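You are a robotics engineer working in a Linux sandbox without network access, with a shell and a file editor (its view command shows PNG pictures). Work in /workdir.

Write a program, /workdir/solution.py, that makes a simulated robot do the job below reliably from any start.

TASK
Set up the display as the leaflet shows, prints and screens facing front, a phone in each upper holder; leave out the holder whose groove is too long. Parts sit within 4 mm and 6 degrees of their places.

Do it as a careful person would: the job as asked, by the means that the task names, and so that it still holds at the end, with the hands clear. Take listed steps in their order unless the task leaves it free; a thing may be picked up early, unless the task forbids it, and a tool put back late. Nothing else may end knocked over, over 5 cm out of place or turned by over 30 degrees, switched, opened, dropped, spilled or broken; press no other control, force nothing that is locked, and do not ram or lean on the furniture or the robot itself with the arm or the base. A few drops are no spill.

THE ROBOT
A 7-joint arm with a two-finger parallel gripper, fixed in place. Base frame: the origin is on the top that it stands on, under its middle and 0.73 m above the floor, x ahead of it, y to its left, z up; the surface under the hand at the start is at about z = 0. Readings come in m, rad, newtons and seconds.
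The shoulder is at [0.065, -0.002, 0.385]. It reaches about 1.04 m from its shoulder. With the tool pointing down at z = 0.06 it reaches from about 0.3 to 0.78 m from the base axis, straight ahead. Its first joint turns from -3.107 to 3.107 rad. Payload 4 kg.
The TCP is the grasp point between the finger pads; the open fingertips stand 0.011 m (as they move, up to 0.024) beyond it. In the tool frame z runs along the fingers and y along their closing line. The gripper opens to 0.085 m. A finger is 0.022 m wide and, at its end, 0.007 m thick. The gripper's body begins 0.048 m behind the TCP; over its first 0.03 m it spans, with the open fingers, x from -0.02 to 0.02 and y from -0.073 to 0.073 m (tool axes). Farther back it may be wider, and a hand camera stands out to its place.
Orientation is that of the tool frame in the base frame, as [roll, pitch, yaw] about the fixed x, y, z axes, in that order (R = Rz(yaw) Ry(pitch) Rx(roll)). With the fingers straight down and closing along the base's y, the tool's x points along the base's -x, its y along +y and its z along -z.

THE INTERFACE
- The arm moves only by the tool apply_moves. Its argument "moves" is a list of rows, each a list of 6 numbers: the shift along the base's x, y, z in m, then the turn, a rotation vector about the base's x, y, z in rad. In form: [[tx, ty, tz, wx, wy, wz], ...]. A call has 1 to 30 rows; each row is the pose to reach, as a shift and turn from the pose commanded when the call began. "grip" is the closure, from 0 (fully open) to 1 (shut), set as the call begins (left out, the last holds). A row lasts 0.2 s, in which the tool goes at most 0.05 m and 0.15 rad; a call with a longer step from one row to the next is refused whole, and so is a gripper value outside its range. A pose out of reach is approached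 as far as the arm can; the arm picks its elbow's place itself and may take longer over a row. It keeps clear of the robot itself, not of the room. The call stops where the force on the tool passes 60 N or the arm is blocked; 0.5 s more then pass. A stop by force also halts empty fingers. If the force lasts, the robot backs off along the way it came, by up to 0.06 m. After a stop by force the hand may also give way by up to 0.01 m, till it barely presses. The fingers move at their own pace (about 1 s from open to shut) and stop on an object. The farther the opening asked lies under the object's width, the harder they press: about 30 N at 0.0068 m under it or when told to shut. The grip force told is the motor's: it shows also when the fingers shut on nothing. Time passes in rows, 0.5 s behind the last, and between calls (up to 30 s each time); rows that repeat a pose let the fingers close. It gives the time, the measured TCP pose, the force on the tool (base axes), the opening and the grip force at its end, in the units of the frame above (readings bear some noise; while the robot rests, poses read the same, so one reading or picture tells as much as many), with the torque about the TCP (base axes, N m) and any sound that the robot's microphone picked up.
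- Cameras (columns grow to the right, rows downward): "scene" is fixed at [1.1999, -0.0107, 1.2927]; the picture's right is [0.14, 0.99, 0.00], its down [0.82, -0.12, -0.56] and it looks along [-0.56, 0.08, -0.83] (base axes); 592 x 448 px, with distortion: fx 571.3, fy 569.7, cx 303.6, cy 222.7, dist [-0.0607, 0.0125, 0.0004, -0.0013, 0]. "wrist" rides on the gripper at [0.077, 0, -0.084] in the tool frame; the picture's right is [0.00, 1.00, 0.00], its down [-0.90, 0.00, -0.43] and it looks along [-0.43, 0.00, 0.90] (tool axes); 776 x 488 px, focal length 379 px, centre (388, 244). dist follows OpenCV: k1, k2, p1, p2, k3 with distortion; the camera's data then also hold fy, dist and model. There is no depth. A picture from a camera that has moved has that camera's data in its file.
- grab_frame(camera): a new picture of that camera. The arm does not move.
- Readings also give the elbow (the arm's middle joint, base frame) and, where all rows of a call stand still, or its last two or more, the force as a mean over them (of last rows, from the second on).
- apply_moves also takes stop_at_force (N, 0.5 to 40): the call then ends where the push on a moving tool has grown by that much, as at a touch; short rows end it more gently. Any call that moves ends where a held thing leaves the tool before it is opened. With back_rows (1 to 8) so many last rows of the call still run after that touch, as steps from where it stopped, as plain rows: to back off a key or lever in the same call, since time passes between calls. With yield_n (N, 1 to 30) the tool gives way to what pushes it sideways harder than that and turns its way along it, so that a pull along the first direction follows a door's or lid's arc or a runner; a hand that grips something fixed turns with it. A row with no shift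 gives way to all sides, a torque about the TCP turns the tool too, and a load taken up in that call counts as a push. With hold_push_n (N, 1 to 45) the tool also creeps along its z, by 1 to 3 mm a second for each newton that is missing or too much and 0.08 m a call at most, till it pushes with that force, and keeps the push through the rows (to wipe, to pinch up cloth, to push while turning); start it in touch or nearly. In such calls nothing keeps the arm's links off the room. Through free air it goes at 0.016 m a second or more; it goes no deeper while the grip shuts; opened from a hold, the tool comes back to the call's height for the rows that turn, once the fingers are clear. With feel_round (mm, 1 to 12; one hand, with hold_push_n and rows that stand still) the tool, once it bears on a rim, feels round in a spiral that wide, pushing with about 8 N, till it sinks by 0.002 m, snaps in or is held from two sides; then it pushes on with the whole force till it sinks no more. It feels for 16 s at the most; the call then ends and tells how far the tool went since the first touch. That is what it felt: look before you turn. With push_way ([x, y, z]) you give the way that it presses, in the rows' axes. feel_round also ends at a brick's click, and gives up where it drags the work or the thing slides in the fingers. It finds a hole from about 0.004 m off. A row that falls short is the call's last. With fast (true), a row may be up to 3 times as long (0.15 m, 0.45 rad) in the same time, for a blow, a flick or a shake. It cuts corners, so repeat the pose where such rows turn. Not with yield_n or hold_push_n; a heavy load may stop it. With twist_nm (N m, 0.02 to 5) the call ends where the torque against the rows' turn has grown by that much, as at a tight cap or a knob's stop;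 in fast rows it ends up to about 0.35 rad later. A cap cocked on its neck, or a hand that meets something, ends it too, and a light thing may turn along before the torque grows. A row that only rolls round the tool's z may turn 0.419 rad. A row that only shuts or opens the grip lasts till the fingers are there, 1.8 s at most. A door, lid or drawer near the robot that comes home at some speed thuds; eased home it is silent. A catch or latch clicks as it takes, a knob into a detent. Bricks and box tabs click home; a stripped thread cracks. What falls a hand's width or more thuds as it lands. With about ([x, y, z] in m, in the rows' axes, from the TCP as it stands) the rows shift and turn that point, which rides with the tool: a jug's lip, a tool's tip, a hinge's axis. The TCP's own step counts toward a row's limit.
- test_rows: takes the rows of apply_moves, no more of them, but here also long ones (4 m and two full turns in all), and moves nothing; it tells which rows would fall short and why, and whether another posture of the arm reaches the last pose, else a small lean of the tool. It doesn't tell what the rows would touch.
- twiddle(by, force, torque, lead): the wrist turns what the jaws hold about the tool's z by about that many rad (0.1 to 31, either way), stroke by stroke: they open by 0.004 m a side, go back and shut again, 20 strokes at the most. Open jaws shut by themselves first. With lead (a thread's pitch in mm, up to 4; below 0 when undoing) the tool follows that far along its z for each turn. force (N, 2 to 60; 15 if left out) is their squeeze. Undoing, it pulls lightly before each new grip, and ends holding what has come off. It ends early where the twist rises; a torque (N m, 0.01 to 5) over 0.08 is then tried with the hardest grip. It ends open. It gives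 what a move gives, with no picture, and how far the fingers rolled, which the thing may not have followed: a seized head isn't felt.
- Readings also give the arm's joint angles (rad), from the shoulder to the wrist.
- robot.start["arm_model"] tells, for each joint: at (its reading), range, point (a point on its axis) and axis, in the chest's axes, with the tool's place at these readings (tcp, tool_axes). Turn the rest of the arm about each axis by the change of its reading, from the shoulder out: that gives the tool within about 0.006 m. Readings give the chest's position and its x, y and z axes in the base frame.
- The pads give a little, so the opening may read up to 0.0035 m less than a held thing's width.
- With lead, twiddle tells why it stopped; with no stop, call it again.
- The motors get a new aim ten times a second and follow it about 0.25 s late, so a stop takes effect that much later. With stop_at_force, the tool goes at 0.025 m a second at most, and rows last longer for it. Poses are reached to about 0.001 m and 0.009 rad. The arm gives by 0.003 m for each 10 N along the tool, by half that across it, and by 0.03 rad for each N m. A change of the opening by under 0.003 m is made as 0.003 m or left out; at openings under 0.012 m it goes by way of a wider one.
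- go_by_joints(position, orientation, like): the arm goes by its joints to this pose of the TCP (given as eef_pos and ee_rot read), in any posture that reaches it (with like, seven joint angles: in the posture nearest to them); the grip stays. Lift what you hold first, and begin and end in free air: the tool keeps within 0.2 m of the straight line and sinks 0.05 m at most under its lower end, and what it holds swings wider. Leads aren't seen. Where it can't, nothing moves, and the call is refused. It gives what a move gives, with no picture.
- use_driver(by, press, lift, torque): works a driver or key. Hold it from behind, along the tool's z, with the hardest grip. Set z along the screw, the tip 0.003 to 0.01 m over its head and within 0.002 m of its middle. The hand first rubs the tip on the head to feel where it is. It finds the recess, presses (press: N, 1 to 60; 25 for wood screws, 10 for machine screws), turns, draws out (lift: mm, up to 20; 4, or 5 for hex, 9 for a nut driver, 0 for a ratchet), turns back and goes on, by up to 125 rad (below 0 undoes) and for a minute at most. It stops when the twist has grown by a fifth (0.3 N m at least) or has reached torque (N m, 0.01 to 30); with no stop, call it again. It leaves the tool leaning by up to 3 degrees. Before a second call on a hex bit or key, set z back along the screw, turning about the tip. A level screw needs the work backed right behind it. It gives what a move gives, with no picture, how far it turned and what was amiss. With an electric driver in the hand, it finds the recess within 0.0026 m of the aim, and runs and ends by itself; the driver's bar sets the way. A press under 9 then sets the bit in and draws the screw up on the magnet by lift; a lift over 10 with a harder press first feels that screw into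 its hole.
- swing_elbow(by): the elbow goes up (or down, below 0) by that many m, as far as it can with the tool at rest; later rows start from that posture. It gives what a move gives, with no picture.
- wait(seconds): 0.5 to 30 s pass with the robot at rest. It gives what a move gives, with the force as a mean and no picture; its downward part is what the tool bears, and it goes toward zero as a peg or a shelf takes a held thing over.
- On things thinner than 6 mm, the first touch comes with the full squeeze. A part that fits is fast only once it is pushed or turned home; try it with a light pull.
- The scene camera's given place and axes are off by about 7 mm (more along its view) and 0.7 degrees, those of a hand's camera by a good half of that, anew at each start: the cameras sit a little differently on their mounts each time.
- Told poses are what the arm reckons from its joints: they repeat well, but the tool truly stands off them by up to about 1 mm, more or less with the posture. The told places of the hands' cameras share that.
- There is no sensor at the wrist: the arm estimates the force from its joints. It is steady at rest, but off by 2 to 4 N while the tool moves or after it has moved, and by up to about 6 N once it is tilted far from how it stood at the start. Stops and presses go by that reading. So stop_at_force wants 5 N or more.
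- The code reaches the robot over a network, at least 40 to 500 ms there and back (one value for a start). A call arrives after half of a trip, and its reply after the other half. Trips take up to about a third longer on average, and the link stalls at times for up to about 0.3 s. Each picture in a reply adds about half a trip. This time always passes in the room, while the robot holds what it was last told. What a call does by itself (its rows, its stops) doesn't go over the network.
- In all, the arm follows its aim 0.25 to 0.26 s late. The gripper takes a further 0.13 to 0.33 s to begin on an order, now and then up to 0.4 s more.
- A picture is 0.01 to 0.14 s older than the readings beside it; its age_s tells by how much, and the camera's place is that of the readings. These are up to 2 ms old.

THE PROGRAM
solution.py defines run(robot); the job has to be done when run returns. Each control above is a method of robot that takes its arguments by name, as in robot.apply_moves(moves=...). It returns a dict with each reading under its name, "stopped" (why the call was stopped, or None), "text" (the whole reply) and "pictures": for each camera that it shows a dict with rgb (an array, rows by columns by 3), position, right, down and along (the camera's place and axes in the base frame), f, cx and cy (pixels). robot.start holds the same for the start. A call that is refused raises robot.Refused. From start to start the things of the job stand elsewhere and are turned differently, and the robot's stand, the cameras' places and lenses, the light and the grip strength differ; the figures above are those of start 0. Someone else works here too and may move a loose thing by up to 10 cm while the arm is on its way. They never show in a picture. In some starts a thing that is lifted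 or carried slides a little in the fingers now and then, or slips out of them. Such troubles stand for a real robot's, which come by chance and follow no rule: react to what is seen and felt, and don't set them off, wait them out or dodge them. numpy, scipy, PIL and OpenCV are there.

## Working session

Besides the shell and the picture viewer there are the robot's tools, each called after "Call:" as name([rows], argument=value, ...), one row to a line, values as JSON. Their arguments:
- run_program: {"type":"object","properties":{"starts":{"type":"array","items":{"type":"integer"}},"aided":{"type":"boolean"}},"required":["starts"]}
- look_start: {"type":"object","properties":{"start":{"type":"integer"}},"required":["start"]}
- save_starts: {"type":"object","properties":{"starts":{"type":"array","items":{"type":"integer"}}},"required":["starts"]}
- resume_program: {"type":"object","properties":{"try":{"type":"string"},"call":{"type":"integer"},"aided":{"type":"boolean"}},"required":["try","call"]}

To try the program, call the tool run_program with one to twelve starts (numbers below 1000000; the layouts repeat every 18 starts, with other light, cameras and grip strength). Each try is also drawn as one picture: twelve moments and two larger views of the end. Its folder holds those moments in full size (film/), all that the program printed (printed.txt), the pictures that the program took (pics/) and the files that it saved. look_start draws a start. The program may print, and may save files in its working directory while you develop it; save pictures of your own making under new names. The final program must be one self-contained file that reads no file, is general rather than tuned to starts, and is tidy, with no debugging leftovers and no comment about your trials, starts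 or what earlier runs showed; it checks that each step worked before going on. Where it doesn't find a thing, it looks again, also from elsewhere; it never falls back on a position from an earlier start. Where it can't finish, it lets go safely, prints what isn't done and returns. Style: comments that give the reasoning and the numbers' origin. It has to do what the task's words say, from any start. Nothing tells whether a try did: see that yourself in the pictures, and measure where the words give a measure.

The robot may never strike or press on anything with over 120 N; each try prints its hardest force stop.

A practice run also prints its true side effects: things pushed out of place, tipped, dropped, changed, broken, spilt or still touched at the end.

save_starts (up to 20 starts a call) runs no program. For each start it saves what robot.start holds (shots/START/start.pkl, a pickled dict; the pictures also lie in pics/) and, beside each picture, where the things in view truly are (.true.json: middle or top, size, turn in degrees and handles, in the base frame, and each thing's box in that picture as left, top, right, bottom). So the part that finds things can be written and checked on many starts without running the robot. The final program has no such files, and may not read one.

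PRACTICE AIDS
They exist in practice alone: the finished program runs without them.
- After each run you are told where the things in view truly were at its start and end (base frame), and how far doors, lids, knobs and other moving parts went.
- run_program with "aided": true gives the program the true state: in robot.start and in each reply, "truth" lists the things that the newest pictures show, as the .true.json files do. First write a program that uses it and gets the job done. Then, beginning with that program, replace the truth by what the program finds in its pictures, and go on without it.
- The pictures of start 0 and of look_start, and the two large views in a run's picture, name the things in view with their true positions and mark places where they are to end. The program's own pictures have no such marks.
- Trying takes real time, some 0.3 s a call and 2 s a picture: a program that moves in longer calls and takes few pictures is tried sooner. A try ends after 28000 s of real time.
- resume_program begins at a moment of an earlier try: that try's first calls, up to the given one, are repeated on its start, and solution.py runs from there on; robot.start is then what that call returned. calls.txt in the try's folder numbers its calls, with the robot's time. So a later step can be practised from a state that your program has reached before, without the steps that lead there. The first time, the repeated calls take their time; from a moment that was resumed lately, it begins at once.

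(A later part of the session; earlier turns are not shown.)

```bash
cd /workdir; ls; ls dev dev/src runs; cat dev/src/10_head.py dev/src/20_shapes.py
```

```text
dev
lay.py
pics
runs
shots
solution.py
start0
dev:
base.py
build.py
cam.py
collect.py
hook.py
m1.py
m2.py
m3.py
meas.py
mont.py
mounts.pkl
sol.py
src

dev/src:
10_head.py
20_shapes.py
30_vision.py
40_arm.py

runs:
002_start1
003_start0
004_start0
005_start0
006_start0
006_start1
007_start0
008_start17
009_start15
009_start2
009_start7
"""Sets up the phone-holder display in the order of its leaflet.

    risers -> shelf -> sign -> upper holders -> lower holders -> name tiles -> phones

Every part is found by fitting its drawing (edges or outline) to pictures of the hand's
camera. The slots leave half a millimetre a side, no more than the arm scatters, so a part
is measured in the fingers together with its slot, and is then felt into place.

Lengths are in mm and angles in degrees, except in the calls to the robot. A pose is a
4 x 4 matrix. Each part's frame lies in the middle of its underside, with x to the right,
y to the back and z up as the part stands in the finished display.
"""
from itertools import product

import cv2
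import numpy as np
from numpy.linalg import inv, norm
from scipy.spatial.transform import Rotation


class Trouble(Exception):
    """A step has not worked; the message says how."""


# ---------------------------------------------------------------------------------- poses

def pose(at=(0, 0, 0), turn=(0, 0, 0)):
    """The pose with this place and this rotation vector."""
    matrix = np.eye(4)
    matrix[:3, :3] = Rotation.from_rotvec(np.radians(turn)).as_matrix()
    matrix[:3, 3] = at
    return matrix


def twist(matrix):
    """Place and rotation vector of a pose, as six numbers."""
    return np.r_[matrix[:3, 3], np.degrees(Rotation.from_matrix(matrix[:3, :3]).as_rotvec())]


def untwist(six):
    return pose(six[:3], six[3:])


def put(matrix, points):
    return np.asarray(points, float) @ matrix[:3, :3].T + matrix[:3, 3]


def raised(matrix, by):
    return pose((0, 0, by)) @ matrix


def heading_of(matrix):
    return np.degrees(np.arctan2(matrix[1, 0], matrix[0, 0]))


def tilt_of(matrix):
    return np.degrees(np.arccos(np.clip(matrix[2, 2], -1, 1)))


def apart(one, other):
    """Distance and angle between two poses."""
    six = twist(inv(one) @ other)
    return norm(six[:3]), norm(six[3:])


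def wrapped(angle):
    return (angle + 180) % 360 - 180


def pointing_down(heading, front=0, right=0):
    """A hand whose camera is on the side `heading`, its wrist leaning to -y and to +x."""
    return (pose(turn=(front, 0, 0)) @ pose(turn=(0, right, 0))
            @ pose(turn=(0, 0, heading)) @ pose(turn=(180, 0, 0)))


# --------------------------------------------------------------------------------- shapes

class Shape:
    """Convex solids, which hide things and get in the way, and the edges a camera sees."""

    def __init__(self):
        self.corners = []               # of each solid
        self.planes = []                # of each solid: outward normals and offsets
        self.edges = np.zeros((0, 7))   # samples: point, direction, 1 round a dark recess
        self.skin = np.zeros((0, 3))    # points all over the surface

    def prism(self, profile, left, right, spacing=5):
        """Adds a solid with a convex, anticlockwise profile in (y, z), from x = left to right."""
        profile = np.array(profile, float)
        sides = np.roll(profile, -1, 0) - profile
        normals = np.c_[np.zeros(len(sides)), sides[:, 1], -sides[:, 0]] / norm(sides, axis=1)[:, None]
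        self.planes.append(np.r_[np.c_[normals, -(normals[:, 1:] * profile).sum(1)],
                                 [[-1, 0, 0, left], [1, 0, 0, -right]]])
        self.corners.append(np.array([(x, y, z) for x in (left, right) for y, z in profile]))
        rim = np.concatenate([np.linspace(a, a + side, int(norm(side) / spacing) + 1, endpoint=False)
                              for a, side in zip(profile, sides)])
        rings = int(np.ptp(profile, axis=0).min() / 2 / spacing) + 1
        face = np.concatenate([rim + (rim.mean(0) - rim) * k / rings for k in range(1, rings + 1)])
        layers = [(x, rim) for x in np.linspace(left, right, int((right - left) / spacing) + 2)]
        self.skin = np.concatenate([self.skin] + [np.c_[np.full(len(points), x), points]
                                                  for x, points in layers + [(left, face), (right, face)]])
        return self

    def box(self, xs, ys, zs, spacing=5):
        (left, right), (front, back), (low, high) = sorted(xs), sorted(ys), sorted(zs)
        return self.prism([(front, low), (back, low), (back, high), (front, high)], left, right, spacing)

    def block(self, middle, size, spacing=5):
        """Adds a box that stands on the point `middle`."""
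        (x, y, z), (width, depth, height) = middle, size
        return self.box((x - width / 2, x + width / 2), (y - depth / 2, y + depth / 2), (z, z + height), spacing)

    def line(self, start, end, recess=0):
        start, end = np.array(start, float), np.array(end, float)
        length = norm(end - start)
        count = int(np.clip(length / 2.5, min(4, max(1, length - 2)), 30))
        points = start + np.outer(np.arange(1, count + 1) / (count + 1), end - start)
        self.edges = np.r_[self.edges, np.c_[points, np.tile([*(end - start) / length, recess], (count, 1))]]
        return self

    def outline(self, corners, recess=0):
        for start, end in zip(corners, corners[1:] + corners[:1]):
            self.line(start, end, recess)
        return self

    def rectangle(self, middle, size, recess=0):
        (x, y, z), (width, depth) = middle, size
        return self.outline([(x + i * width / 2, y + j * depth / 2, z)
                             for i, j in ((-1, -1), (1, -1), (1, 1), (-1, 1))], recess)

    def circle(self, middle, diameter, recess=0):
        return self.outline([np.add(middle, (diameter / 2 * np.cos(a), diameter / 2 * np.sin(a), 0))
                             for a in np.radians(np.arange(0, 360, 30))], recess)

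    def plate(self, size):
        """Adds a box on the origin with all its twelve edges."""
        width, depth, height = size
        for i, j in product((-0.5, 0.5), repeat=2):
            self.line((i * width, j * depth, 0), (i * width, j * depth, height))
        return self.block((0, 0, 0), size).rectangle((0, 0, 0), size[:2]).rectangle((0, 0, height), size[:2])


# The kit's measures, taken from calibrated close pictures; the depths by touch.
BOARD_TOP = 12                          # the ware board, on which the parts are laid out
PLINTH_SIZE = (300, 245, 18)
SHELF_SIZE = (300, 118, 12)
SIGN_BLOCK = (92, 28, 22)               # on the shelf's middle; it carries the sign's slot
RISER_SIZE = (12, 90, 80)
PEG = (8, 9)                            # diameter and height, on the riser's top
SIGN_SIZE = (80, 6, 100)
TILE_SIZE = (48, 6, 30)
PHONE_SIZE = (71, 10, 146)
HOLDER_WIDTH, HOLDER_LENGTH, LONG_HOLDER_LENGTH = 60, 74, 86
PAD = (64, 78)                          # a holder's place: a felt-lined recess
RISER_X, RISER_Y = 135, 63.5
LOWER_X, LOWER_PAD_Y, LOWER_TILE_Y = 60, -50, -108
UPPER_X, UPPER_PAD_Y, UPPER_TILE_Y = 85, 12, -46
PAD_DEPTH, TILE_DEPTH, RISER_DEPTH, SIGN_DEPTH = 3, 8, 12, 22
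PLAY = 1                                # by which a slot is wider and longer than its part

# The racks that are fixed to the ware board, from the board's middle.
RISER_RACKS = [(-255, 100), (-197, 100)]
SIGN_RACK = (-228, 5)
TILE_RACKS = [(-268, -70), (-193, -70), (-268, -130), (-193, -130)]
PHONE_RACKS = [(240, 115), (355, 115)]


def deck(size, pad_x, pad_y, tile_y):
    """What plinth and shelf share: a board with two pads and a tile's slot before each."""
    top = size[2]
    shape = Shape().block((0, 0, 0), size, 8).rectangle((0, 0, top), size[:2])
    for side in (-1, 1):
        shape.rectangle((side * pad_x, pad_y, top), PAD, 1)
        shape.rectangle((side * pad_x, tile_y, top), np.add(TILE_SIZE[:2], PLAY), 1)
    return shape


def plinth_shape():
    shape = deck(PLINTH_SIZE, LOWER_X, LOWER_PAD_Y, LOWER_TILE_Y)
    for side in (-1, 1):
        shape.rectangle((side * RISER_X, RISER_Y, PLINTH_SIZE[2]), np.add(RISER_SIZE[:2], PLAY), 1)
    return shape


def shelf_shape():
    shape = deck(SHELF_SIZE, UPPER_X, UPPER_PAD_Y, UPPER_TILE_Y).block((0, 0, SHELF_SIZE[2]), SIGN_BLOCK)
    top = SHELF_SIZE[2] + SIGN_BLOCK[2]
    shape.rectangle((0, 0, top), SIGN_BLOCK[:2]).rectangle((0, 0, top), np.add(SIGN_SIZE[:2], PLAY), 1)
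    for side in (-1, 1):
        shape.circle((side * RISER_X, 0, SHELF_SIZE[2]), PEG[0] + PLAY, 1)
    return shape


def riser_shape():
    return Shape().plate(RISER_SIZE).block((0, 0, RISER_SIZE[2]), (PEG[0], PEG[0], PEG[1]))


def holder_shape(length):
    """A clay slab rolled up at both ends: 21 x 27 mm in front, 34 x 41 mm behind."""
    shape = Shape()
    angles = np.radians(np.arange(0, 360, 22.5))
    for middle, half_length, half_height in ((10.5 - length / 2, 10.5, 13.5), (length / 2 - 17, 17, 20.5)):
        fullness = np.where(np.sin(angles) < 0, 0.7, 0.95)   # the rolls are squarer below
        y, z = (np.sign(v) * np.abs(v) ** fullness for v in (np.cos(angles), np.sin(angles)))
        shape.prism(np.c_[middle + half_length * y, half_height * (1 + z)], -HOLDER_WIDTH / 2, HOLDER_WIDTH / 2)
    return shape.box((-HOLDER_WIDTH / 2, HOLDER_WIDTH / 2), (10 - length / 2, length / 2 - 17), (0, 5))


def board_shape():
    """The ware board and its racks, with the origin on its top."""
    shape = Shape().block((0, 0, -BOARD_TOP), (880, 350, BOARD_TOP), 100).rectangle((0, 0, 0), (880, 350))
    for places, size in ((RISER_RACKS, (27, 105, 12)), ([SIGN_RACK], (95, 21, 30)),
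                         (TILE_RACKS, (63, 20, 8)), (PHONE_RACKS, (86, 25, 30))):
        for x, y in places:
            shape.block((x, y, 0), size, 100)
    return shape


PLINTH, SHELF, RISER, BOARD = plinth_shape(), shelf_shape(), riser_shape(), board_shape()
SIGN, TILE, PHONE = (Shape().plate(size) for size in (SIGN_SIZE, TILE_SIZE, PHONE_SIZE))
HOLDER, LONG_HOLDER = holder_shape(HOLDER_LENGTH), holder_shape(LONG_HOLDER_LENGTH)
FULL_OPENING = 85


def fingertip(opening):
    """How far the tips stand beyond the TCP: 24 shut, 11 open; they swing on 57 mm links."""
    return 24 - 57.2 + np.sqrt(57.2 ** 2 - (opening / 2 - 5.6) ** 2)


def hand_shape(opening, known={}):
    """The hand in the tool's frame. A rib doubles each finger's thickness just behind its tip."""
    opening = round(float(opening) * 2) / 2
    if opening not in known:
        half, tip, shape = opening / 2, fingertip(opening), Shape()
        for side in (-1, 1):
            shape.box((-11, 11), (side * half, side * (half + 7)), (tip - 38, tip), 4)
            shape.box((-8, 8), (side * (half + 7), side * (half + 14)), (tip - 40, tip - 4), 4)
            shape.box((-15, 15), (side * half, side * min(half + 34, 73)), (-48, tip - 38), 6)
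        shape.box((-20, 20), (-73, 73), (-90, -48), 7)
        shape.box((-36, 36), (-36, 36), (-150, -78), 10)     # the gripper's round base
        shape.box((-42, 42), (-42, 42), (-320, -150), 20)    # the wrist
        shape.box((-88, -42), (-50, 50), (-225, -165), 15)   # a housing on the wrist
        shape.box((40, 92), (-23, 23), (-125, -72), 7)       # the camera
        known[opening] = shape
    return known[opening]


def solids_of(shape, where):
    """The shape's solids at this pose: planes, and a sphere that holds each."""
    back = inv(where)
    return [(planes @ back, put(where, corners.mean(0)), norm(corners - corners.mean(0), axis=1).max())
            for planes, corners in zip(shape.planes, shape.corners)]


def clearance(points, solids, enough=40):
    """The least distance of the points from the solids (never too much), up to `enough`."""
    least, low, high = enough, points.min(0), points.max(0)
    for planes, middle, radius in solids:
        if norm(middle - np.clip(middle, low, high)) < radius + least:
            least = min(least, (planes[:, :3] @ points.T + planes[:, 3:]).max(0).min())
    return least


def hidden(points, eye, solids):
    """Which points the solids hide from the eye. A solid doesn't hide its own surface."""
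    result = np.zeros(len(points), bool)
    for planes, _, _ in solids:
        start = planes[:, :3] @ eye + planes[:, 3] + 0.3
        rate = (points - eye) @ planes[:, :3].T
        rate[np.abs(rate) < 1e-9] = 1e-9
        crossing = -start / rate
        enters = np.where(rate < 0, crossing, 0).max(1)
        leaves = np.where(rate > 0, crossing, 1).min(1)
        result |= (enters < np.minimum(leaves, 1)) & (enters > 0)
    return result
```

```bash
cd /workdir; cat dev/src/30_vision.py dev/src/40_arm.py
```

```text
# --------------------------------------------------------------------------------- vision

# The camera's told place on the tool (x to the picture's right, y down, z along the view).
TOLD_MOUNT = pose((77, 0, -85), (0, -25.5, 0)) @ pose(turn=(0, 0, 90))


class View:
    """A picture of the hand's camera, with the pose and opening of the hand that took it."""

    def __init__(self, picture, opening, mount):
        self.rgb = cv2.GaussianBlur(picture["rgb"].astype(np.float32), (0, 0), 0.6)
        self.focal, self.centre = picture["f"], np.array([picture["cx"], picture["cy"]])
        told = np.eye(4)
        axes = np.column_stack([picture["right"], picture["down"], picture["along"]])
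        told[:3, :3] = Rotation.from_matrix(axes).as_matrix()
        told[:3, 3] = np.array(picture["position"]) * 1000
        self.tool = told @ inv(TOLD_MOUNT)
        self.camera = self.tool @ mount
        self.fingers = solids_of(hand_shape(opening), self.tool)[:8]
        self.strengths = None

    def project(self, points):
        """Pixels of points in the base frame; what is behind the camera lands far outside."""
        local = put(inv(self.camera), points)
        return self.focal * local[..., :2] / np.maximum(local[..., 2:], 1) + self.centre

    def shows(self, pixels, border=6):
        return ((pixels > border) & (pixels < np.array(self.rgb.shape[1::-1]) - 1 - border)).all(-1)

    def cover(self, shape, where, grow=0):
        """The pixels that the shape covers."""
        mask = np.zeros(self.rgb.shape[:2], np.uint8)
        for corners in shape.corners:
            points = put(where, corners)
            if put(inv(self.camera), points)[:, 2].min() > 10:
                hull = cv2.convexHull(np.round(self.project(points) * 16).astype(np.int32))
                cv2.fillConvexPoly(mask, hull, 1, shift=4)
        return cv2.dilate(mask, np.ones((2 * grow + 1,) * 2, np.uint8)) > 0

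    def edge_strengths(self):
        """For each of eight directions, how clear an edge is at each pixel (0 to 1)."""
        if self.strengths is None:
            smooth = cv2.GaussianBlur(self.rgb, (0, 0), 1.0)
            level = cv2.blur(smooth.mean(2), (9, 9)) + 25
            dx, dy = (cv2.Sobel(smooth, cv2.CV_32F, i, 1 - i) / 8 for i in (1, 0))
            xx, xy, yy = (dx * dx).sum(2), (dx * dy).sum(2), (dy * dy).sum(2)
            self.strengths = []
            for angle in np.arange(8) * np.pi / 8:
                c, s = np.float32(np.cos(angle)), np.float32(np.sin(angle))
                across = np.sqrt(np.abs(c * c * xx + 2 * c * s * xy + s * s * yy))
                along = np.sqrt(np.abs(s * s * xx - 2 * c * s * xy + c * c * yy))
                self.strengths.append(np.tanh(np.maximum(across - along, 0) / level * 16))
        return self.strengths


def visible_edges(view, shape, where, others):
    """The shape's edge samples that the view shows, with their pixels and normals there."""
    points = put(where, shape.edges[:, :3])
    pixels = view.project(points)
    along = view.project(put(where, shape.edges[:, :3] + shape.edges[:, 3:6])) - pixels
    length = norm(along, axis=1)
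    seen = view.shows(pixels) & (length > 0.25)
    seen[seen] = ~hidden(points[seen], view.camera[:3, 3], solids_of(shape, where) + view.fingers + others)
    along = along[seen] / length[seen, None]
    return shape.edges[seen], pixels[seen], np.c_[-along[:, 1], along[:, 0]]


def crowded(pixels, normals, limit=3.0):
    """Which samples have a second edge so close beside them that the two blur into one."""
    offset = pixels[None] - pixels[:, None]
    across = np.abs((offset * normals[:, None]).sum(2))
    return ((across > 0.4) & (across < limit) & (norm(offset, axis=2) < 9)
            & (np.abs(normals @ normals.T) > 0.95)).any(1)


def snap(image, pixels, normals, signs, reach):
    """How far along each normal the clearest edge lies, and whether there is one.

    A sign of 1 asks for an edge that gets brighter along the normal, 0 for any change.
    """
    step, span = 0.25, 6
    offsets = np.arange(-reach - 1, reach + 1.01, step)
    tangents = np.c_[normals[:, 1], -normals[:, 0]]
    profile = 0
    for shift in (-1.5, -0.5, 0.5, 1.5):
        at = (pixels + shift * tangents)[:, None] + offsets[:, None] * normals[:, None]
        profile = profile + cv2.remap(image, at.astype(np.float32), None, cv2.INTER_CUBIC,
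                                      borderMode=cv2.BORDER_REPLICATE) / 4
    change = profile[:, span:] - profile[:, :-span]
    offsets = offsets[span // 2:-span // 2]
    # Wood is bright in red and green; felt and shade are not, even where they glare.
    strength = np.where(signs[:, None] > 0, change[..., :2].sum(2) * 0.8, norm(change, axis=2))
    peak = (strength[:, 1:-1] >= strength[:, :-2]) & (strength[:, 1:-1] >= strength[:, 2:])
    nearness = 1 - 0.5 * (offsets[1:-1] / reach) ** 2
    index = (strength[:, 1:-1] * peak * nearness).argmax(1) + 1
    rows = np.arange(len(index))
    before, top, after = (strength[rows, index + k] for k in (-1, 0, 1))
    found = peak[rows, index - 1] & (top > 1.5 + 0.04 * profile.mean((1, 2)))
    return offsets[index] + step * np.clip((before - after) / np.minimum(2 * (before - 2 * top + after), -1e-6), -1, 1), found


def match_edges(view, shape, where, others, reach):
    """Pairs the shape's edges with the picture's: points, pixels, normals, and how many were tried."""
    edges, pixels, normals = visible_edges(view, shape, where, others)
    clear = ~crowded(pixels, normals)
    edges, pixels, normals = edges[clear], pixels[clear], normals[clear]
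    if not len(edges):
        return np.zeros((0, 3)), pixels, normals, 0
    shift, found = snap(view.rgb, pixels, normals, edges[:, 6], reach)
    return edges[found, :3], (pixels + shift[:, None] * normals)[found], normals[found], len(edges)


def slopes(view, frame, points, pixels, normals):
    """The matched points' misses in pixels, and how a twist in `frame` changes them."""
    to_camera = inv(view.camera) @ frame
    local = put(to_camera, points)
    flat = local[:, :2] / local[:, 2:]
    misses = ((view.focal * flat + view.centre - pixels) * normals).sum(1)
    pull = np.c_[normals, -(normals * flat).sum(1)] * view.focal / local[:, 2:] @ to_camera[:3, :3]
    return misses, np.c_[pull, np.radians(np.cross(points, pull))]


def refine(views, frames, shape, guess, spread, others, reaches=(4, 2.5, 1.5), start=np.zeros(6), match=match_edges):
    """Fits the shape to the views, in each of which it stands near `frame @ guess`.

    The frame is the hand for a held part, and the expected pose for one that stands.
    `spread` tells how far the part may be off along and about the frame's axes.
    Returns the twist found, the share of edges that agree with it, and their number.
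    """
    spread, offset, share, tried = np.maximum(spread, 1e-3), np.array(start, float), 0, 0
    for reach in reaches:
        matches = [match(view, shape, frame @ untwist(offset) @ guess, others, reach)
                   for view, frame in zip(views, frames)]
        tried = sum(count for *_, count in matches)
        if sum(len(points) for points, *_ in matches) < 8:
            return offset, 0, tried
        for _ in range(4):
            parts = [slopes(view, frame @ untwist(offset), put(guess, points), pixels, normals)
                     for view, frame, (points, pixels, normals, _) in zip(views, frames, matches)]
            misses, rates = (np.concatenate(column) for column in zip(*parts))
            weight = 1 / (1 + (misses / (reach / 3.5)) ** 2)
            step = np.linalg.solve(rates.T * weight @ rates + np.diag(spread ** -2.0),
                                   -rates.T @ (weight * misses) - offset / spread ** 2)
            offset = twist(untwist(offset) @ untwist(step))
        share = (np.abs(misses + rates @ step) < reach * 0.6).sum() / tried
    return offset, share, tried


def lattice(spans, steps):
    """All twists within the spans, at these steps."""
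    return np.array(list(product(*[np.arange(-(span // step), span // step + 0.5) * step
                                   for span, step in zip(spans, steps)])))


def search(view, frame, shape, guess, twists, others, slack=2, keep=1):
    """The twists at which the shape's edges lie best on the picture's, within `slack` pixels."""
    edges, _, normals = visible_edges(view, shape, frame @ guess, others)
    if len(edges) < 8:
        return [np.zeros(6)]
    some = np.linspace(0, len(edges) - 1, min(len(edges), 140)).astype(int)
    points = put(guess, edges[some, :3])
    direction = np.round(np.arctan2(normals[some, 1], normals[some, 0]) / np.pi * 8).astype(int) % 8
    kernel = np.ones((2 * slack + 1,) * 2, np.uint8)
    maps = np.array([cv2.blur(cv2.dilate(strength, kernel), (3, 3)) for strength in view.edge_strengths()])
    turns = Rotation.from_rotvec(np.radians(twists[:, 3:])).as_matrix()
    pixels = view.project(put(frame, points @ turns.transpose(0, 2, 1) + twists[:, None, :3]))
    inside = view.shows(pixels, 1)
    column, row = np.where(inside[..., None], pixels + 0.5, 0).astype(int).transpose(2, 0, 1)
    score = np.where(inside, maps[direction, row, column], 0.3).mean(1)
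    best = []
    for _ in range(keep):
        index = score.argmax()
        best.append(twists[index])
        score[norm(pixels - pixels[index], axis=2).mean(1) < 2.5 * slack] = -1
    return best


def calibrate(views, poses):
    """The camera's true place on the tool, and the plinth's pose, from views of the plinth.

    `poses` are the plinth's as fitted to each view alone. The views are taken with the hand
    turned different ways, so they agree only with the true mount. Each view may also be off
    by the arm's own error, about 0.5 mm and 0.05 degrees.
    """
    matches = [match_edges(view, PLINTH, where, [], 2)[:3] for view, where in zip(views, poses)]
    mount = inv(views[0].tool) @ views[0].camera
    plinth = pose((*poses[0][:2, 3], BOARD_TOP), (0, 0, heading_of(poses[0])))
    spread = np.r_[[8] * 3, [1] * 3, 50, 50, 0.2, 0.02, 0.02, 10, ([0.5] * 3 + [0.05] * 3) * len(views)]
    offset = np.zeros(len(spread))
    for scale in (50, 10, 2, 0.6, 0.6, 0.6):
        normal, pull = np.diag(spread ** -2.0), -offset / spread ** 2
        where = plinth @ untwist(offset[6:12])
        for k, (view, (points, pixels, normals)) in enumerate(zip(views, matches)):
            own = slice(12 + 6 * k, 18 + 6 * k)
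            view.camera = view.tool @ untwist(offset[own]) @ mount @ untwist(offset[:6])
            rates = np.zeros((len(points), len(spread)))
            misses, rates[:, 6:12] = slopes(view, where, points, pixels, normals)
            for columns, frame in ((slice(0, 6), view.camera), (own, view.tool)):
                rates[:, columns] = -slopes(view, frame, put(inv(frame) @ where, points), pixels, normals)[1]
            weight = 1 / (1 + (misses / scale) ** 2)
            normal += rates.T * weight @ rates
            pull -= rates.T @ (weight * misses)
        offset += np.linalg.solve(normal, pull)
    mount = mount @ untwist(offset[:6])
    for view in views:
        view.camera = view.tool @ mount
    return mount, plinth @ untwist(offset[6:12])


def from_above(view, image, height, middle, size, scale):
    """The image as a map of the plane z = height round `middle`, and where it is known."""
    steps = (np.arange(size) - (size - 1) / 2) * scale
    x, y = np.meshgrid(middle[0] + steps, middle[1] + steps)
    pixels = view.project(np.dstack([x, y, np.full_like(x, height)])).astype(np.float32)
    free = np.ones(image.shape[:2], np.float32)
    free[int(image.shape[0] * 0.6):] = 0                      # the fingers' part of the picture
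    free[:int(image.shape[0] * 0.8), int(view.centre[0] - 100):int(view.centre[0] + 100)] = 1
    return (cv2.remap(image, pixels, None, cv2.INTER_LINEAR),
            cv2.remap(free, pixels, None, cv2.INTER_NEAREST) > 0, np.dstack([x, y]))


def spot_deck(view, size, pad_x, pad_y, count=3):
    """Likely poses of the plinth or the shelf: orange wood with two grey pads at their distance."""
    scale, top = 4, BOARD_TOP + size[2]
    smooth = cv2.GaussianBlur(view.rgb, (0, 0), 1.5)
    warmth = (smooth[..., 0] - smooth[..., 2]) / (smooth[..., 0] + smooth[..., 2] + 60)
    eye, along = view.camera[:3, 3], view.camera[:3, 2]
    warmth, known, places = from_above(view, warmth, top, eye + along * (top - eye[2]) / along[2], 300, scale)
    warmth[~known] = np.median(warmth[known])
    half = 42
    x, y = np.meshgrid(*[np.arange(-half, half + 1.0) * scale] * 2)
    found = []
    for heading in range(0, 360, 4):
        u, v = put(pose(turn=(0, 0, -heading)), np.dstack([x, y, 0 * x])).transpose(2, 0, 1)[:2]
        wood = (np.abs(u) < size[0] / 2) & (np.abs(v) < size[1] / 2)
        pads = (np.abs(np.abs(u) - pad_x) < PAD[0] / 2) & (np.abs(v - pad_y) < PAD[1] / 2)
        rim = wood & (np.abs(np.abs(u) - pad_x) < PAD[0] / 2 + 25) & (np.abs(v - pad_y) < PAD[1] / 2 + 25) & ~pads
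        # Each pad has to stand out by itself, so the weaker of the two counts.
        score = np.minimum(*[cv2.filter2D(warmth, -1, np.float32((rim & side) / (rim & side).sum()
                                                                 - (pads & side) / (pads & side).sum()))
                             for side in (u < 0, u > 0)])
        row, column = np.unravel_index(score.argmax(), score.shape)
        found.append((score[row, column], pose((*places[row, column], BOARD_TOP), (0, 0, heading))))
    best = []
    for _, where in sorted(found, key=lambda entry: -entry[0]):
        if all(apart(where, other)[0] > 30 or apart(where, other)[1] > 15 for other in best):
            best.append(where)
    return best[:count]


# ------------------------------------------------------------------------------------ arm

class Arm:
    """Moves the hand by rows, and keeps track of where it is and of how the wrist is wound."""

    def __init__(self, robot):
        self.robot = robot
        self.read(robot.start)
        self.aim = self.at                      # where the last command should bring the hand
        model = robot.start["arm_model"]
        chest = np.array(robot.start["chest position"])
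        shoulder, elbow, wrist, tcp = ((np.array(point) + chest) * 1000
                                       for point in (*model["point"][1::2], model["tcp"]))
        self.shoulder = shoulder
        self.upper_arm, self.forearm, self.hand = norm(elbow - shoulder), norm(wrist - elbow), norm(tcp - wrist)
        bend = model["range"][3][1]
        self.least_reach = np.sqrt(self.upper_arm ** 2 + self.forearm ** 2
                                   + 2 * self.upper_arm * self.forearm * np.cos(bend))
        self.mount = TOLD_MOUNT

    def read(self, reply):
        self.at = np.eye(4)
        self.at[:3, :3] = Rotation.from_euler("xyz", reply["ee_rot"]).as_matrix()
        self.at[:3, 3] = np.array(reply["eef_pos"]) * 1000
        self.opening = reply["width"] * 1000
        self.force = np.array(reply["force"])
        self.joints = np.degrees(reply["joint angles"])
        self.stopped = reply["stopped"]

    def polar(self, tool):
        """Azimuth and radius of the wrist, the TCP's height, the hand's lean and its spin.

        Lean and spin count from the radial direction; at spin 0 the camera is on the far
        side and the last joint in the middle of its range.
        """
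        wrist = tool[:3, 3] - self.hand * tool[:3, 2] - self.shoulder
        azimuth = np.degrees(np.arctan2(wrist[1], wrist[0]))
        local = pose(turn=(0, 0, -azimuth)) @ tool
        axis = np.cross((0, 0, 1), -local[:3, 2])
        lean = axis / max(norm(axis), 1e-9) * (180 - tilt_of(local))
        return np.array([azimuth, norm(wrist[:2]), tool[2, 3], *lean[:2], heading_of(pose(turn=-lean) @ local)])

    def from_polar(self, azimuth, radius, height, lean_x, lean_y, spin):
        tool = pose(turn=(0, 0, azimuth)) @ pose((radius, 0, 0), (lean_x, lean_y, 0)) @ pointing_down(spin)
        tool[:3, 3] += self.shoulder + self.hand * tool[:3, 2]
        tool[2, 3] = height
        return tool

    def ease(self, tool):
        """How well the arm reaches the pose: the margin, in mm, to being folded or stretched."""
        reach = norm(tool[:3, 3] - self.hand * tool[:3, 2] - self.shoulder)
        return min(reach - self.least_reach, self.upper_arm + self.forearm - 12 - reach)

    def arc(self, start, end):
        """Poses round the shoulder from start to end; the wrist turns the way that unwinds it."""
        first, last = self.polar(start), self.polar(end)
        q = self.joints
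        heading = q[0] - q[2] * np.cos(np.radians(q[1])) - q[4] * np.cos(np.radians(q[1] + q[3])) + q[6]
        wound = heading - self.polar(self.at)[0]
        if abs(first[5]) > 100:
            first[5] = wound + wrapped(first[5] - wound)
        if abs(last[5]) > 170 and abs(first[5]) > 100:
            last[5] = first[5] + wrapped(last[5] - first[5])
        change = np.abs(last - first)
        length = np.radians(change[0]) * max(first[1], last[1]) + change[1] + change[2]
        count = int(max(length / 25, (change[0] + change[3] + change[4] + change[5]) / 6)) + 1
        return [self.from_polar(*(first + (last - first) * k / count)) for k in range(1, count + 1)]

    @staticmethod
    def straight(start, end, step=25):
        distance, angle = apart(start, end)
        count = int(max(distance / step, angle / 5)) + 1
        turn = twist(inv(start) @ end)[3:]
        poses = [start @ pose(turn=turn * k / count) for k in range(1, count + 1)]
        for k, each in enumerate(poses, 1):
            each[:3, 3] = start[:3, 3] + (end[:3, 3] - start[:3, 3]) * k / count
        return poses

    def rows(self, poses):
        """The poses as shifts and turns from the aim; the turns run on past half a circle."""
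        rows, last = [], np.zeros(3)
        for each in poses:
            turn = Rotation.from_matrix(each[:3, :3] @ self.aim[:3, :3].T).as_rotvec()
            other = turn * (1 - 2 * np.pi / max(norm(turn), 1e-9))
            last = min(turn, other, key=lambda vector: norm(vector - last))
            rows.append([float(value) for value in (*(each[:3, 3] - self.aim[:3, 3]) / 1000, *last)])
        return rows

    def follow(self, poses, opening=None, touching=False, **options):
        """Runs through the poses. Returns whether it got to the last one.

        In free air, half of the remaining error is put down to the arm's sag and lag, and
        is made up for in the next move.
        """
        if opening is not None:
            options["grip"] = float(np.clip(1 - opening / FULL_OPENING, 0, 1))
        for first in range(0, len(poses), 26):
            chunk = poses[first:first + 26]
            self.read(self.robot.apply_moves(moves=self.rows(chunk), **options))
            self.aim = chunk[-1]
            distance, angle = apart(self.aim, self.at)
            if self.stopped or distance > 4 or angle > 2.5:
                self.aim = self.at
                return False
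        if not touching:
            self.aim = self.aim @ untwist(twist(inv(self.aim) @ self.at) / 2)
        return True

    def go(self, end, step=25, **options):
        return self.follow(self.straight(self.aim, end, step), **options)

    def can_follow(self, poses):
        """Asks the robot whether it could run through the poses without meeting itself."""
        some = [poses[int(round(k))] for k in np.linspace(0, len(poses) - 1, min(len(poses), 30))]
        try:
            return "would fall short" not in self.robot.test_rows(moves=self.rows(some))
        except self.robot.Refused:
            return False

    def grip(self, opening):
        """Sets the opening and waits for the fingers, which take up to 1.8 s."""
        self.follow([self.aim], opening=opening, touching=True)
        for _ in range(3):
            before = self.opening
            self.follow([self.aim], touching=True)
            if abs(self.opening - before) < 0.3:
                break

    def look(self):
        return View(self.robot.grab_frame(camera="wrist")["pictures"]["wrist"], self.opening, self.mount)

    def viewpoint(self, target, distance, heading, pitch=0):
        """The hand's pose that shows the target a little above the picture's middle, clear of
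        the fingers. With a pitch of 25 degrees the camera looks straight down."""
        tool = pointing_down(heading) @ pose(turn=(0, pitch, 0))
        camera = tool @ self.mount
        tool[:3, 3] = target - put(camera, (0, -0.17 * distance, distance))
        return tool
```

```bash
cd /workdir/dev; cat build.py hook.py collect.py cam.py mont.py; ls ../runs/009_start2 ../runs/009_start2/pics; cat ../shots/0/pics/*.true.json | head -c 3000
```

```text
import sys,glob
src=''.join(open(f).read() for f in sorted(glob.glob('/workdir/dev/src/*.py')))
open('/workdir/dev/sol.py','w').write(src)
for f in sys.argv[1:]: src+='\n\n'+open('/workdir/dev/'+f).read()
open('/workdir/solution.py','w').write(src.rstrip()+'\n')
import pickle as _pickle, time as _time, traceback as _tb
class _Recorder:
    def __init__(s, robot):
        s._r=robot; s.start=robot.start; s.Refused=robot.Refused; s.log=[('start',{},s._slim(robot.start))]; s.truth={}
    def _slim(s,r):
        r=dict(r)
        if r.get('pictures'):
            r['pictures']={c:dict(p,rgb=cv2.imencode('.png',p['rgb'])[1]) for c,p in r['pictures'].items()}
        return r
    def __getattr__(s,name):
        def call(**kw):
            try: r=getattr(s._r,name)(**kw)
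            except s.Refused as e:
                s.log.append((name,kw,{'refused':str(e)})); raise
            s.log.append((name,kw,s._slim(r))); return r
        return call
_run=run
def run(robot):
    global RECORDER
    rec=RECORDER=_Recorder(robot)
    np.set_printoptions(suppress=True,precision=2,linewidth=200)
    try: _run(rec)
    except Exception: print(_tb.format_exc()[-900:])
    finally: _pickle.dump(rec.log,open('rec.pkl','wb'))
def run(robot):
    arm=Arm(robot)
    g=[t for t in robot.start['truth'] if t['name']=='green sign'][0]
    kit=pose((g['centre'][0]*1e3,g['centre'][1]*1e3,0),(0,0,g['yaw']))@pose((228,15,0))
    def visit(t,tag):
        h=max(arm.aim[2,3],t[2,3],200)
        a=raised(arm.aim,h-arm.aim[2,3]); b=raised(t,h-t[2,3])
        ok=arm.follow(arm.straight(arm.aim,a)+arm.arc(a,b)+arm.straight(b,t)+[t])
        if not ok or np.abs(arm.joints[2])>60: print(tag,ok,arm.stopped,arm.joints.round(),round(arm.ease(t)))
        arm.look()
    az=arm.polar(arm.at)[0]
    visit(arm.from_polar(az,400,380,0,10,0),'high0')
    visit(arm.from_polar(10,400,380,0,10,0),'high1')
    out=lambda p:np.degrees(np.arctan2(p[1],p[0]-65))
    p=put(kit,(0,-25,30))
    for spin,pitch,d in((-110,10,300),(0,0,260),(110,10,300)):
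        visit(arm.viewpoint(p,d,out(p)+spin,pitch),'cal')
    p=put(kit,(300,-70,30))
    for spin,pitch,d in((90,10,330),(0,0,320),(-90,10,330)):
        visit(arm.viewpoint(p,d,out(p)+spin,pitch),'hold')
    p=put(kit,(-350,-30,30))
    visit(arm.viewpoint(p,380,out(p),0),'left')
import numpy as np, cv2, pickle, json
def proj(pic,P):
    P=np.asarray(P,float); d=P-np.asarray(pic['position'])
    x=d@np.asarray(pic['right']);y=d@np.asarray(pic['down']);z=d@np.asarray(pic['along'])
    x=x/z;y=y/z
    if pic.get('dist') is not None:
        k1,k2,p1,p2,k3=pic['dist'];r=x*x+y*y;g=1+k1*r+k2*r*r+k3*r**3
        x,y=x*g+2*p1*x*y+p2*(r+2*x*x),y*g+p1*(r+2*y*y)+2*p2*x*y
    return np.stack([pic['f']*x+pic['cx'],pic.get('fy',pic['f'])*y+pic['cy']],-1)
def kit(s):
    t=json.load(open(f'/workdir/shots/{s%18}/pics/000_scene.true.json'))['things']
    g=[x for x in t if x['name']=='green sign'][0]; a=np.radians(g['yaw'])
    K=np.array([[np.cos(a),-np.sin(a),0],[np.sin(a),np.cos(a),0],[0,0,1]])
    c=np.array(g['centre'])-K@[-.2275,-.015,0]; r=K.T@-c
    r=np.array([np.round((r[0]-.025)/.05)*.05+.025,np.round((r[1]-.292)/.05)*.05+.292,0])
    return -K@r,K
def warp(pic,o,ex,ey,W,H,res):
    u,v=np.meshgrid(np.arange(W)*res,np.arange(H)*res)
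    q=proj(pic,o+u[...,None]*ex+v[...,None]*ey).astype(np.float32)
    return cv2.remap(pic['rgb'][:,:,::-1].copy(),q[...,0],q[...,1],cv2.INTER_CUBIC)
def pk(f): return list(pickle.load(open(f,'rb'))['pictures'].values())[0]
import sys,pickle,cv2,numpy as np
def load(f):
    if f.endswith('.pkl'):
        d=pickle.load(open(f,'rb')); return list(d['pictures'].values())[0]['rgb'][:,:,::-1].copy()
    return cv2.imread(f)
if __name__=='__main__':
    out,cols,scale,rot=sys.argv[1],int(sys.argv[2]),float(sys.argv[3]),int(sys.argv[4])
    ims=[load(f) for f in sys.argv[5:]]
    ims=[cv2.resize(i[::-1,::-1] if rot else i,None,fx=scale,fy=scale,interpolation=cv2.INTER_CUBIC if scale>1 else cv2.INTER_AREA) for i in ims]
    H=max(i.shape[0] for i in ims);W=max(i.shape[1] for i in ims)
    ims=[cv2.copyMakeBorder(i,0,H-i.shape[0],0,W-i.shape[1],cv2.BORDER_CONSTANT) for i in ims]
    for i,f in zip(ims,sys.argv[5:]): cv2.putText(i,f.split('/')[-1][:-4],(3,14),0,.5,(0,255,255),1)
    while len(ims)%cols: ims.append(ims[0]*0)
    cv2.imwrite(out,np.vstack([np.hstack(ims[i:i+cols]) for i in range(0,len(ims),cols)]))
../runs/009_start2:
calls.txt
film
film.png
pics
printed.txt
rec.pkl
solution.py

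../runs/009_start2/pics:
000_scene.json
000_scene.png
000_wrist.json
000_wrist.png
004_wrist.json
004_wrist.png
007_wrist.json
007_wrist.png
011_wrist.json
011_wrist.png
015_wrist.json
015_wrist.png
019_wrist.json
019_wrist.png
022_wrist.json
022_wrist.png
025_wrist.json
025_wrist.png
028_wrist.json
028_wrist.png
032_wrist.json
032_wrist.png
{"time_s": 0.0, "things": [{"name": "display riser", "centre": [0.454, -0.013, 0.057], "size": [0.012, 0.09, 0.089], "yaw": 135.0, "tilt": 0, "foot_top_z": [0.012, 0.101], "box": [244, 240, 276, 275]}, {"name": "display riser", "centre": [0.413, 0.028, 0.057], "size": [0.012, 0.09, 0.089], "yaw": 135.0, "tilt": 0, "foot_top_z": [0.012, 0.101], "box": [259, 224, 289, 259]}, {"name": "display shelf", "centre": [0.605, -0.022, 0.029], "size": [0.3, 0.118, 0.034], "yaw": -135.0, "tilt": 0, "foot_top_z": [0.012, 0.046], "box": [200, 267, 326, 373]}, {"name": "green sign", "centre": [0.502, 0.074, 0.062], "size": [0.08, 0.006, 0.1], "yaw": 135.0, "tilt": 0, "foot_top_z": [0.012, 0.112], "box": [285, 246, 307, 284]}, {"name": "dummy phone", "centre": [0.093, 0.327, 0.085], "size": [0.071, 0.01, 0.146], "yaw": 135.0, "tilt": 0, "foot_top_z": [0.012, 0.158], "box": [355, 107, 375, 153]}, {"name": "yellow phone holder", "centre": [0.194, 0.385, 0.033], "size": [0.074, 0.06, 0.041], "yaw": 45.0, "tilt": 0, "foot_top_z": [0.012, 0.053], "box": [373, 154, 405, 184]}, {"name": "yellow name tile", "centre": [0.626, 0.141, 0.027], "size": [0.048, 0.006, 0.03], "yaw": 135.0, "tilt": 0, "foot_top_z": [0.012, 0.042], "box": [323, 305, 337, 326]}, {"name": "dummy phone", "centre": [0.012, 0.408, 0.085], "size": [0.071, 0.01, 0.146], "yaw": 135.0, "tilt": 0, "foot_top_z": [0.012, 0.158], "box": [376, 86, 396, 130]}, {"name": "purple phone holder", "centre":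 [0.208, 0.527, 0.033], "size": [0.074, 0.06, 0.041], "yaw": 45.0, "tilt": 0, "foot_top_z": [0.012, 0.053], "box": [422, 153, 454, 183]}, {"name": "purple name tile", "centre": [0.573, 0.194, 0.027], "size": [0.048, 0.006, 0.03], "yaw": 135.0, "tilt": 0, "foot_top_z": [0.012, 0.042], "box": [341, 284, 354, 304]}, {"name": "white phone holder", "centre": [0.272, 0.463, 0.033], "size": [0.074, 0.06, 0.041], "yaw": 45.0, "tilt": 0, "foot_top_z": [0.012, 0.053], "box": [406, 172, 438, 203]}, {"name": "white name tile", "centre": [0.583, 0.099, 0.027], "size": [0.048, 0.006, 0.03], "yaw": 135.0, "tilt": 0, "foot_top_z": [0.012, 0.042], "box": [304, 293, 317, 312]}, {"name": "red phone holder", "centre": [0.067, 0.513, 0.032], "size": [0.073, 0.06, 0.041], "yaw": 45.0, "tilt": 0, "foot_top_z": [0.012, 0.053], "box": [406, 119, 436, 147]}, {"name": "red name tile", "centre": [0.53, 0.152, 0.027], "size": [0.048, 0.006, 0.03], "yaw": 135.0, "tilt": 0, "foot_top_z": [0.012, 0.042], "box": [321, 272, 335, 291]}, {"name": "long yellow phone holder", "centre": [0.142, 0.588, 0.033], "size": [0.086, 0.06, 0.041], "yaw": 45.0, "tilt": 0, "foot_top_z": [0.012, 0.053], "box": [434, 134, 469, 165]}, {"name": "display plinth", "centre": [0.33, 0.224, 0.021], "size": [0.3, 0.245, 0.018], "yaw": 135.0, "tilt": 0, "foot_top_z": [0.012, 0.03], "box": [273, 159, 410, 279]}]}{"time_s": 0.0, "things": [{"name": "display riser", "centre": [0.454, -0.013, 0.057], "size": [0.012, 0.09, 0.089], "yaw": 135.0, "tilt": 0, "foot_top_z": [0.012, 0.
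```

```bash
cd /workdir/dev; python3 mont.py /tmp/a.png 3 0.66 0 ../runs/009_start7/pics/0{04,07,11,15,19,22,25,28,32}_wrist.png
```

```text
[ WARN:0@0.009] global loadsave.cpp:275 findDecoder imread_('../runs/009_start7/pics/004_wrist.png'): can't open/read file: check file path/integrity
[ WARN:0@0.009] global loadsave.cpp:275 findDecoder imread_('../runs/009_start7/pics/007_wrist.png'): can't open/read file: check file path/integrity
[ WARN:0@0.009] global loadsave.cpp:275 findDecoder imread_('../runs/009_start7/pics/011_wrist.png'): can't open/read file: check file path/integrity
[ WARN:0@0.009] global loadsave.cpp:275 findDecoder imread_('../runs/009_start7/pics/015_wrist.png'): can't open/read file: check file path/integrity
[ WARN:0@0.009] global loadsave.cpp:275 findDecoder imread_('../runs/009_start7/pics/019_wrist.png'): can't open/read file: check file path/integrity
[ WARN:0@0.009] global loadsave.cpp:275 findDecoder imread_('../runs/009_start7/pics/022_wrist.png'): can't open/read file: check file path/integrity
[ WARN:0@0.009] global loadsave.cpp:275 findDecoder imread_('../runs/009_start7/pics/025_wrist.png'): can't open/read file: check file path/integrity
[ WARN:0@0.009] global loadsave.cpp:275 findDecoder imread_('../runs/009_start7/pics/028_wrist.png'): can't open/read file: check file path/integrity
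[ WARN:0@0.009] global loadsave.cpp:275 findDecoder imread_('../runs/009_start7/pics/032_wrist.png'): can't open/read file: check file path/integrity
Traceback (most recent call last):
  File "/workdir/dev/mont.py", line 9, in <module>
    ims=[cv2.resize(i[::-1,::-1] if rot else i,None,fx=scale,fy=scale,interpolation=cv2.INTER_CUBIC if scale>1 else cv2.INTER_AREA) for i in ims]
         ~~~~~~~~~~^^^^^^^^^^^^^^^^^^^^^^^^^^^^^^^^^^^^^^^^^^^^^^^^^^^^^^^^^^^^^^^^^^^^^^^^^^^^^^^^^^^^^^^^^^^^^^^^^^^^^^^^^^^^^^^^
cv2.error: OpenCV(4.12.0) /io/opencv/modules/imgproc/src/resize.cpp:4208: error: (-215:Assertion failed) !ssize.empty() in function 'resize'
```

View /tmp/a.png

```text
The path /tmp/a.png does not exist. Please provide a valid path.
```

View /workdir/start0/pics/000_scene.png

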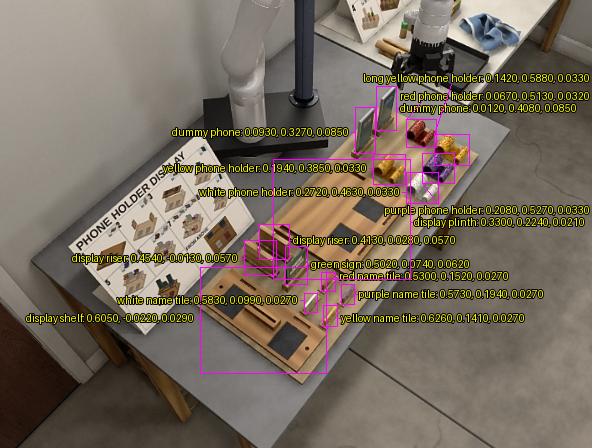

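```bash
cd /workdir/dev; python3 mont.py /tmp/a.png 3 0.66 0 $(ls ../runs/009_start7/pics/*_wrist.png | tail -n +2)
```

```text
(no output)
```

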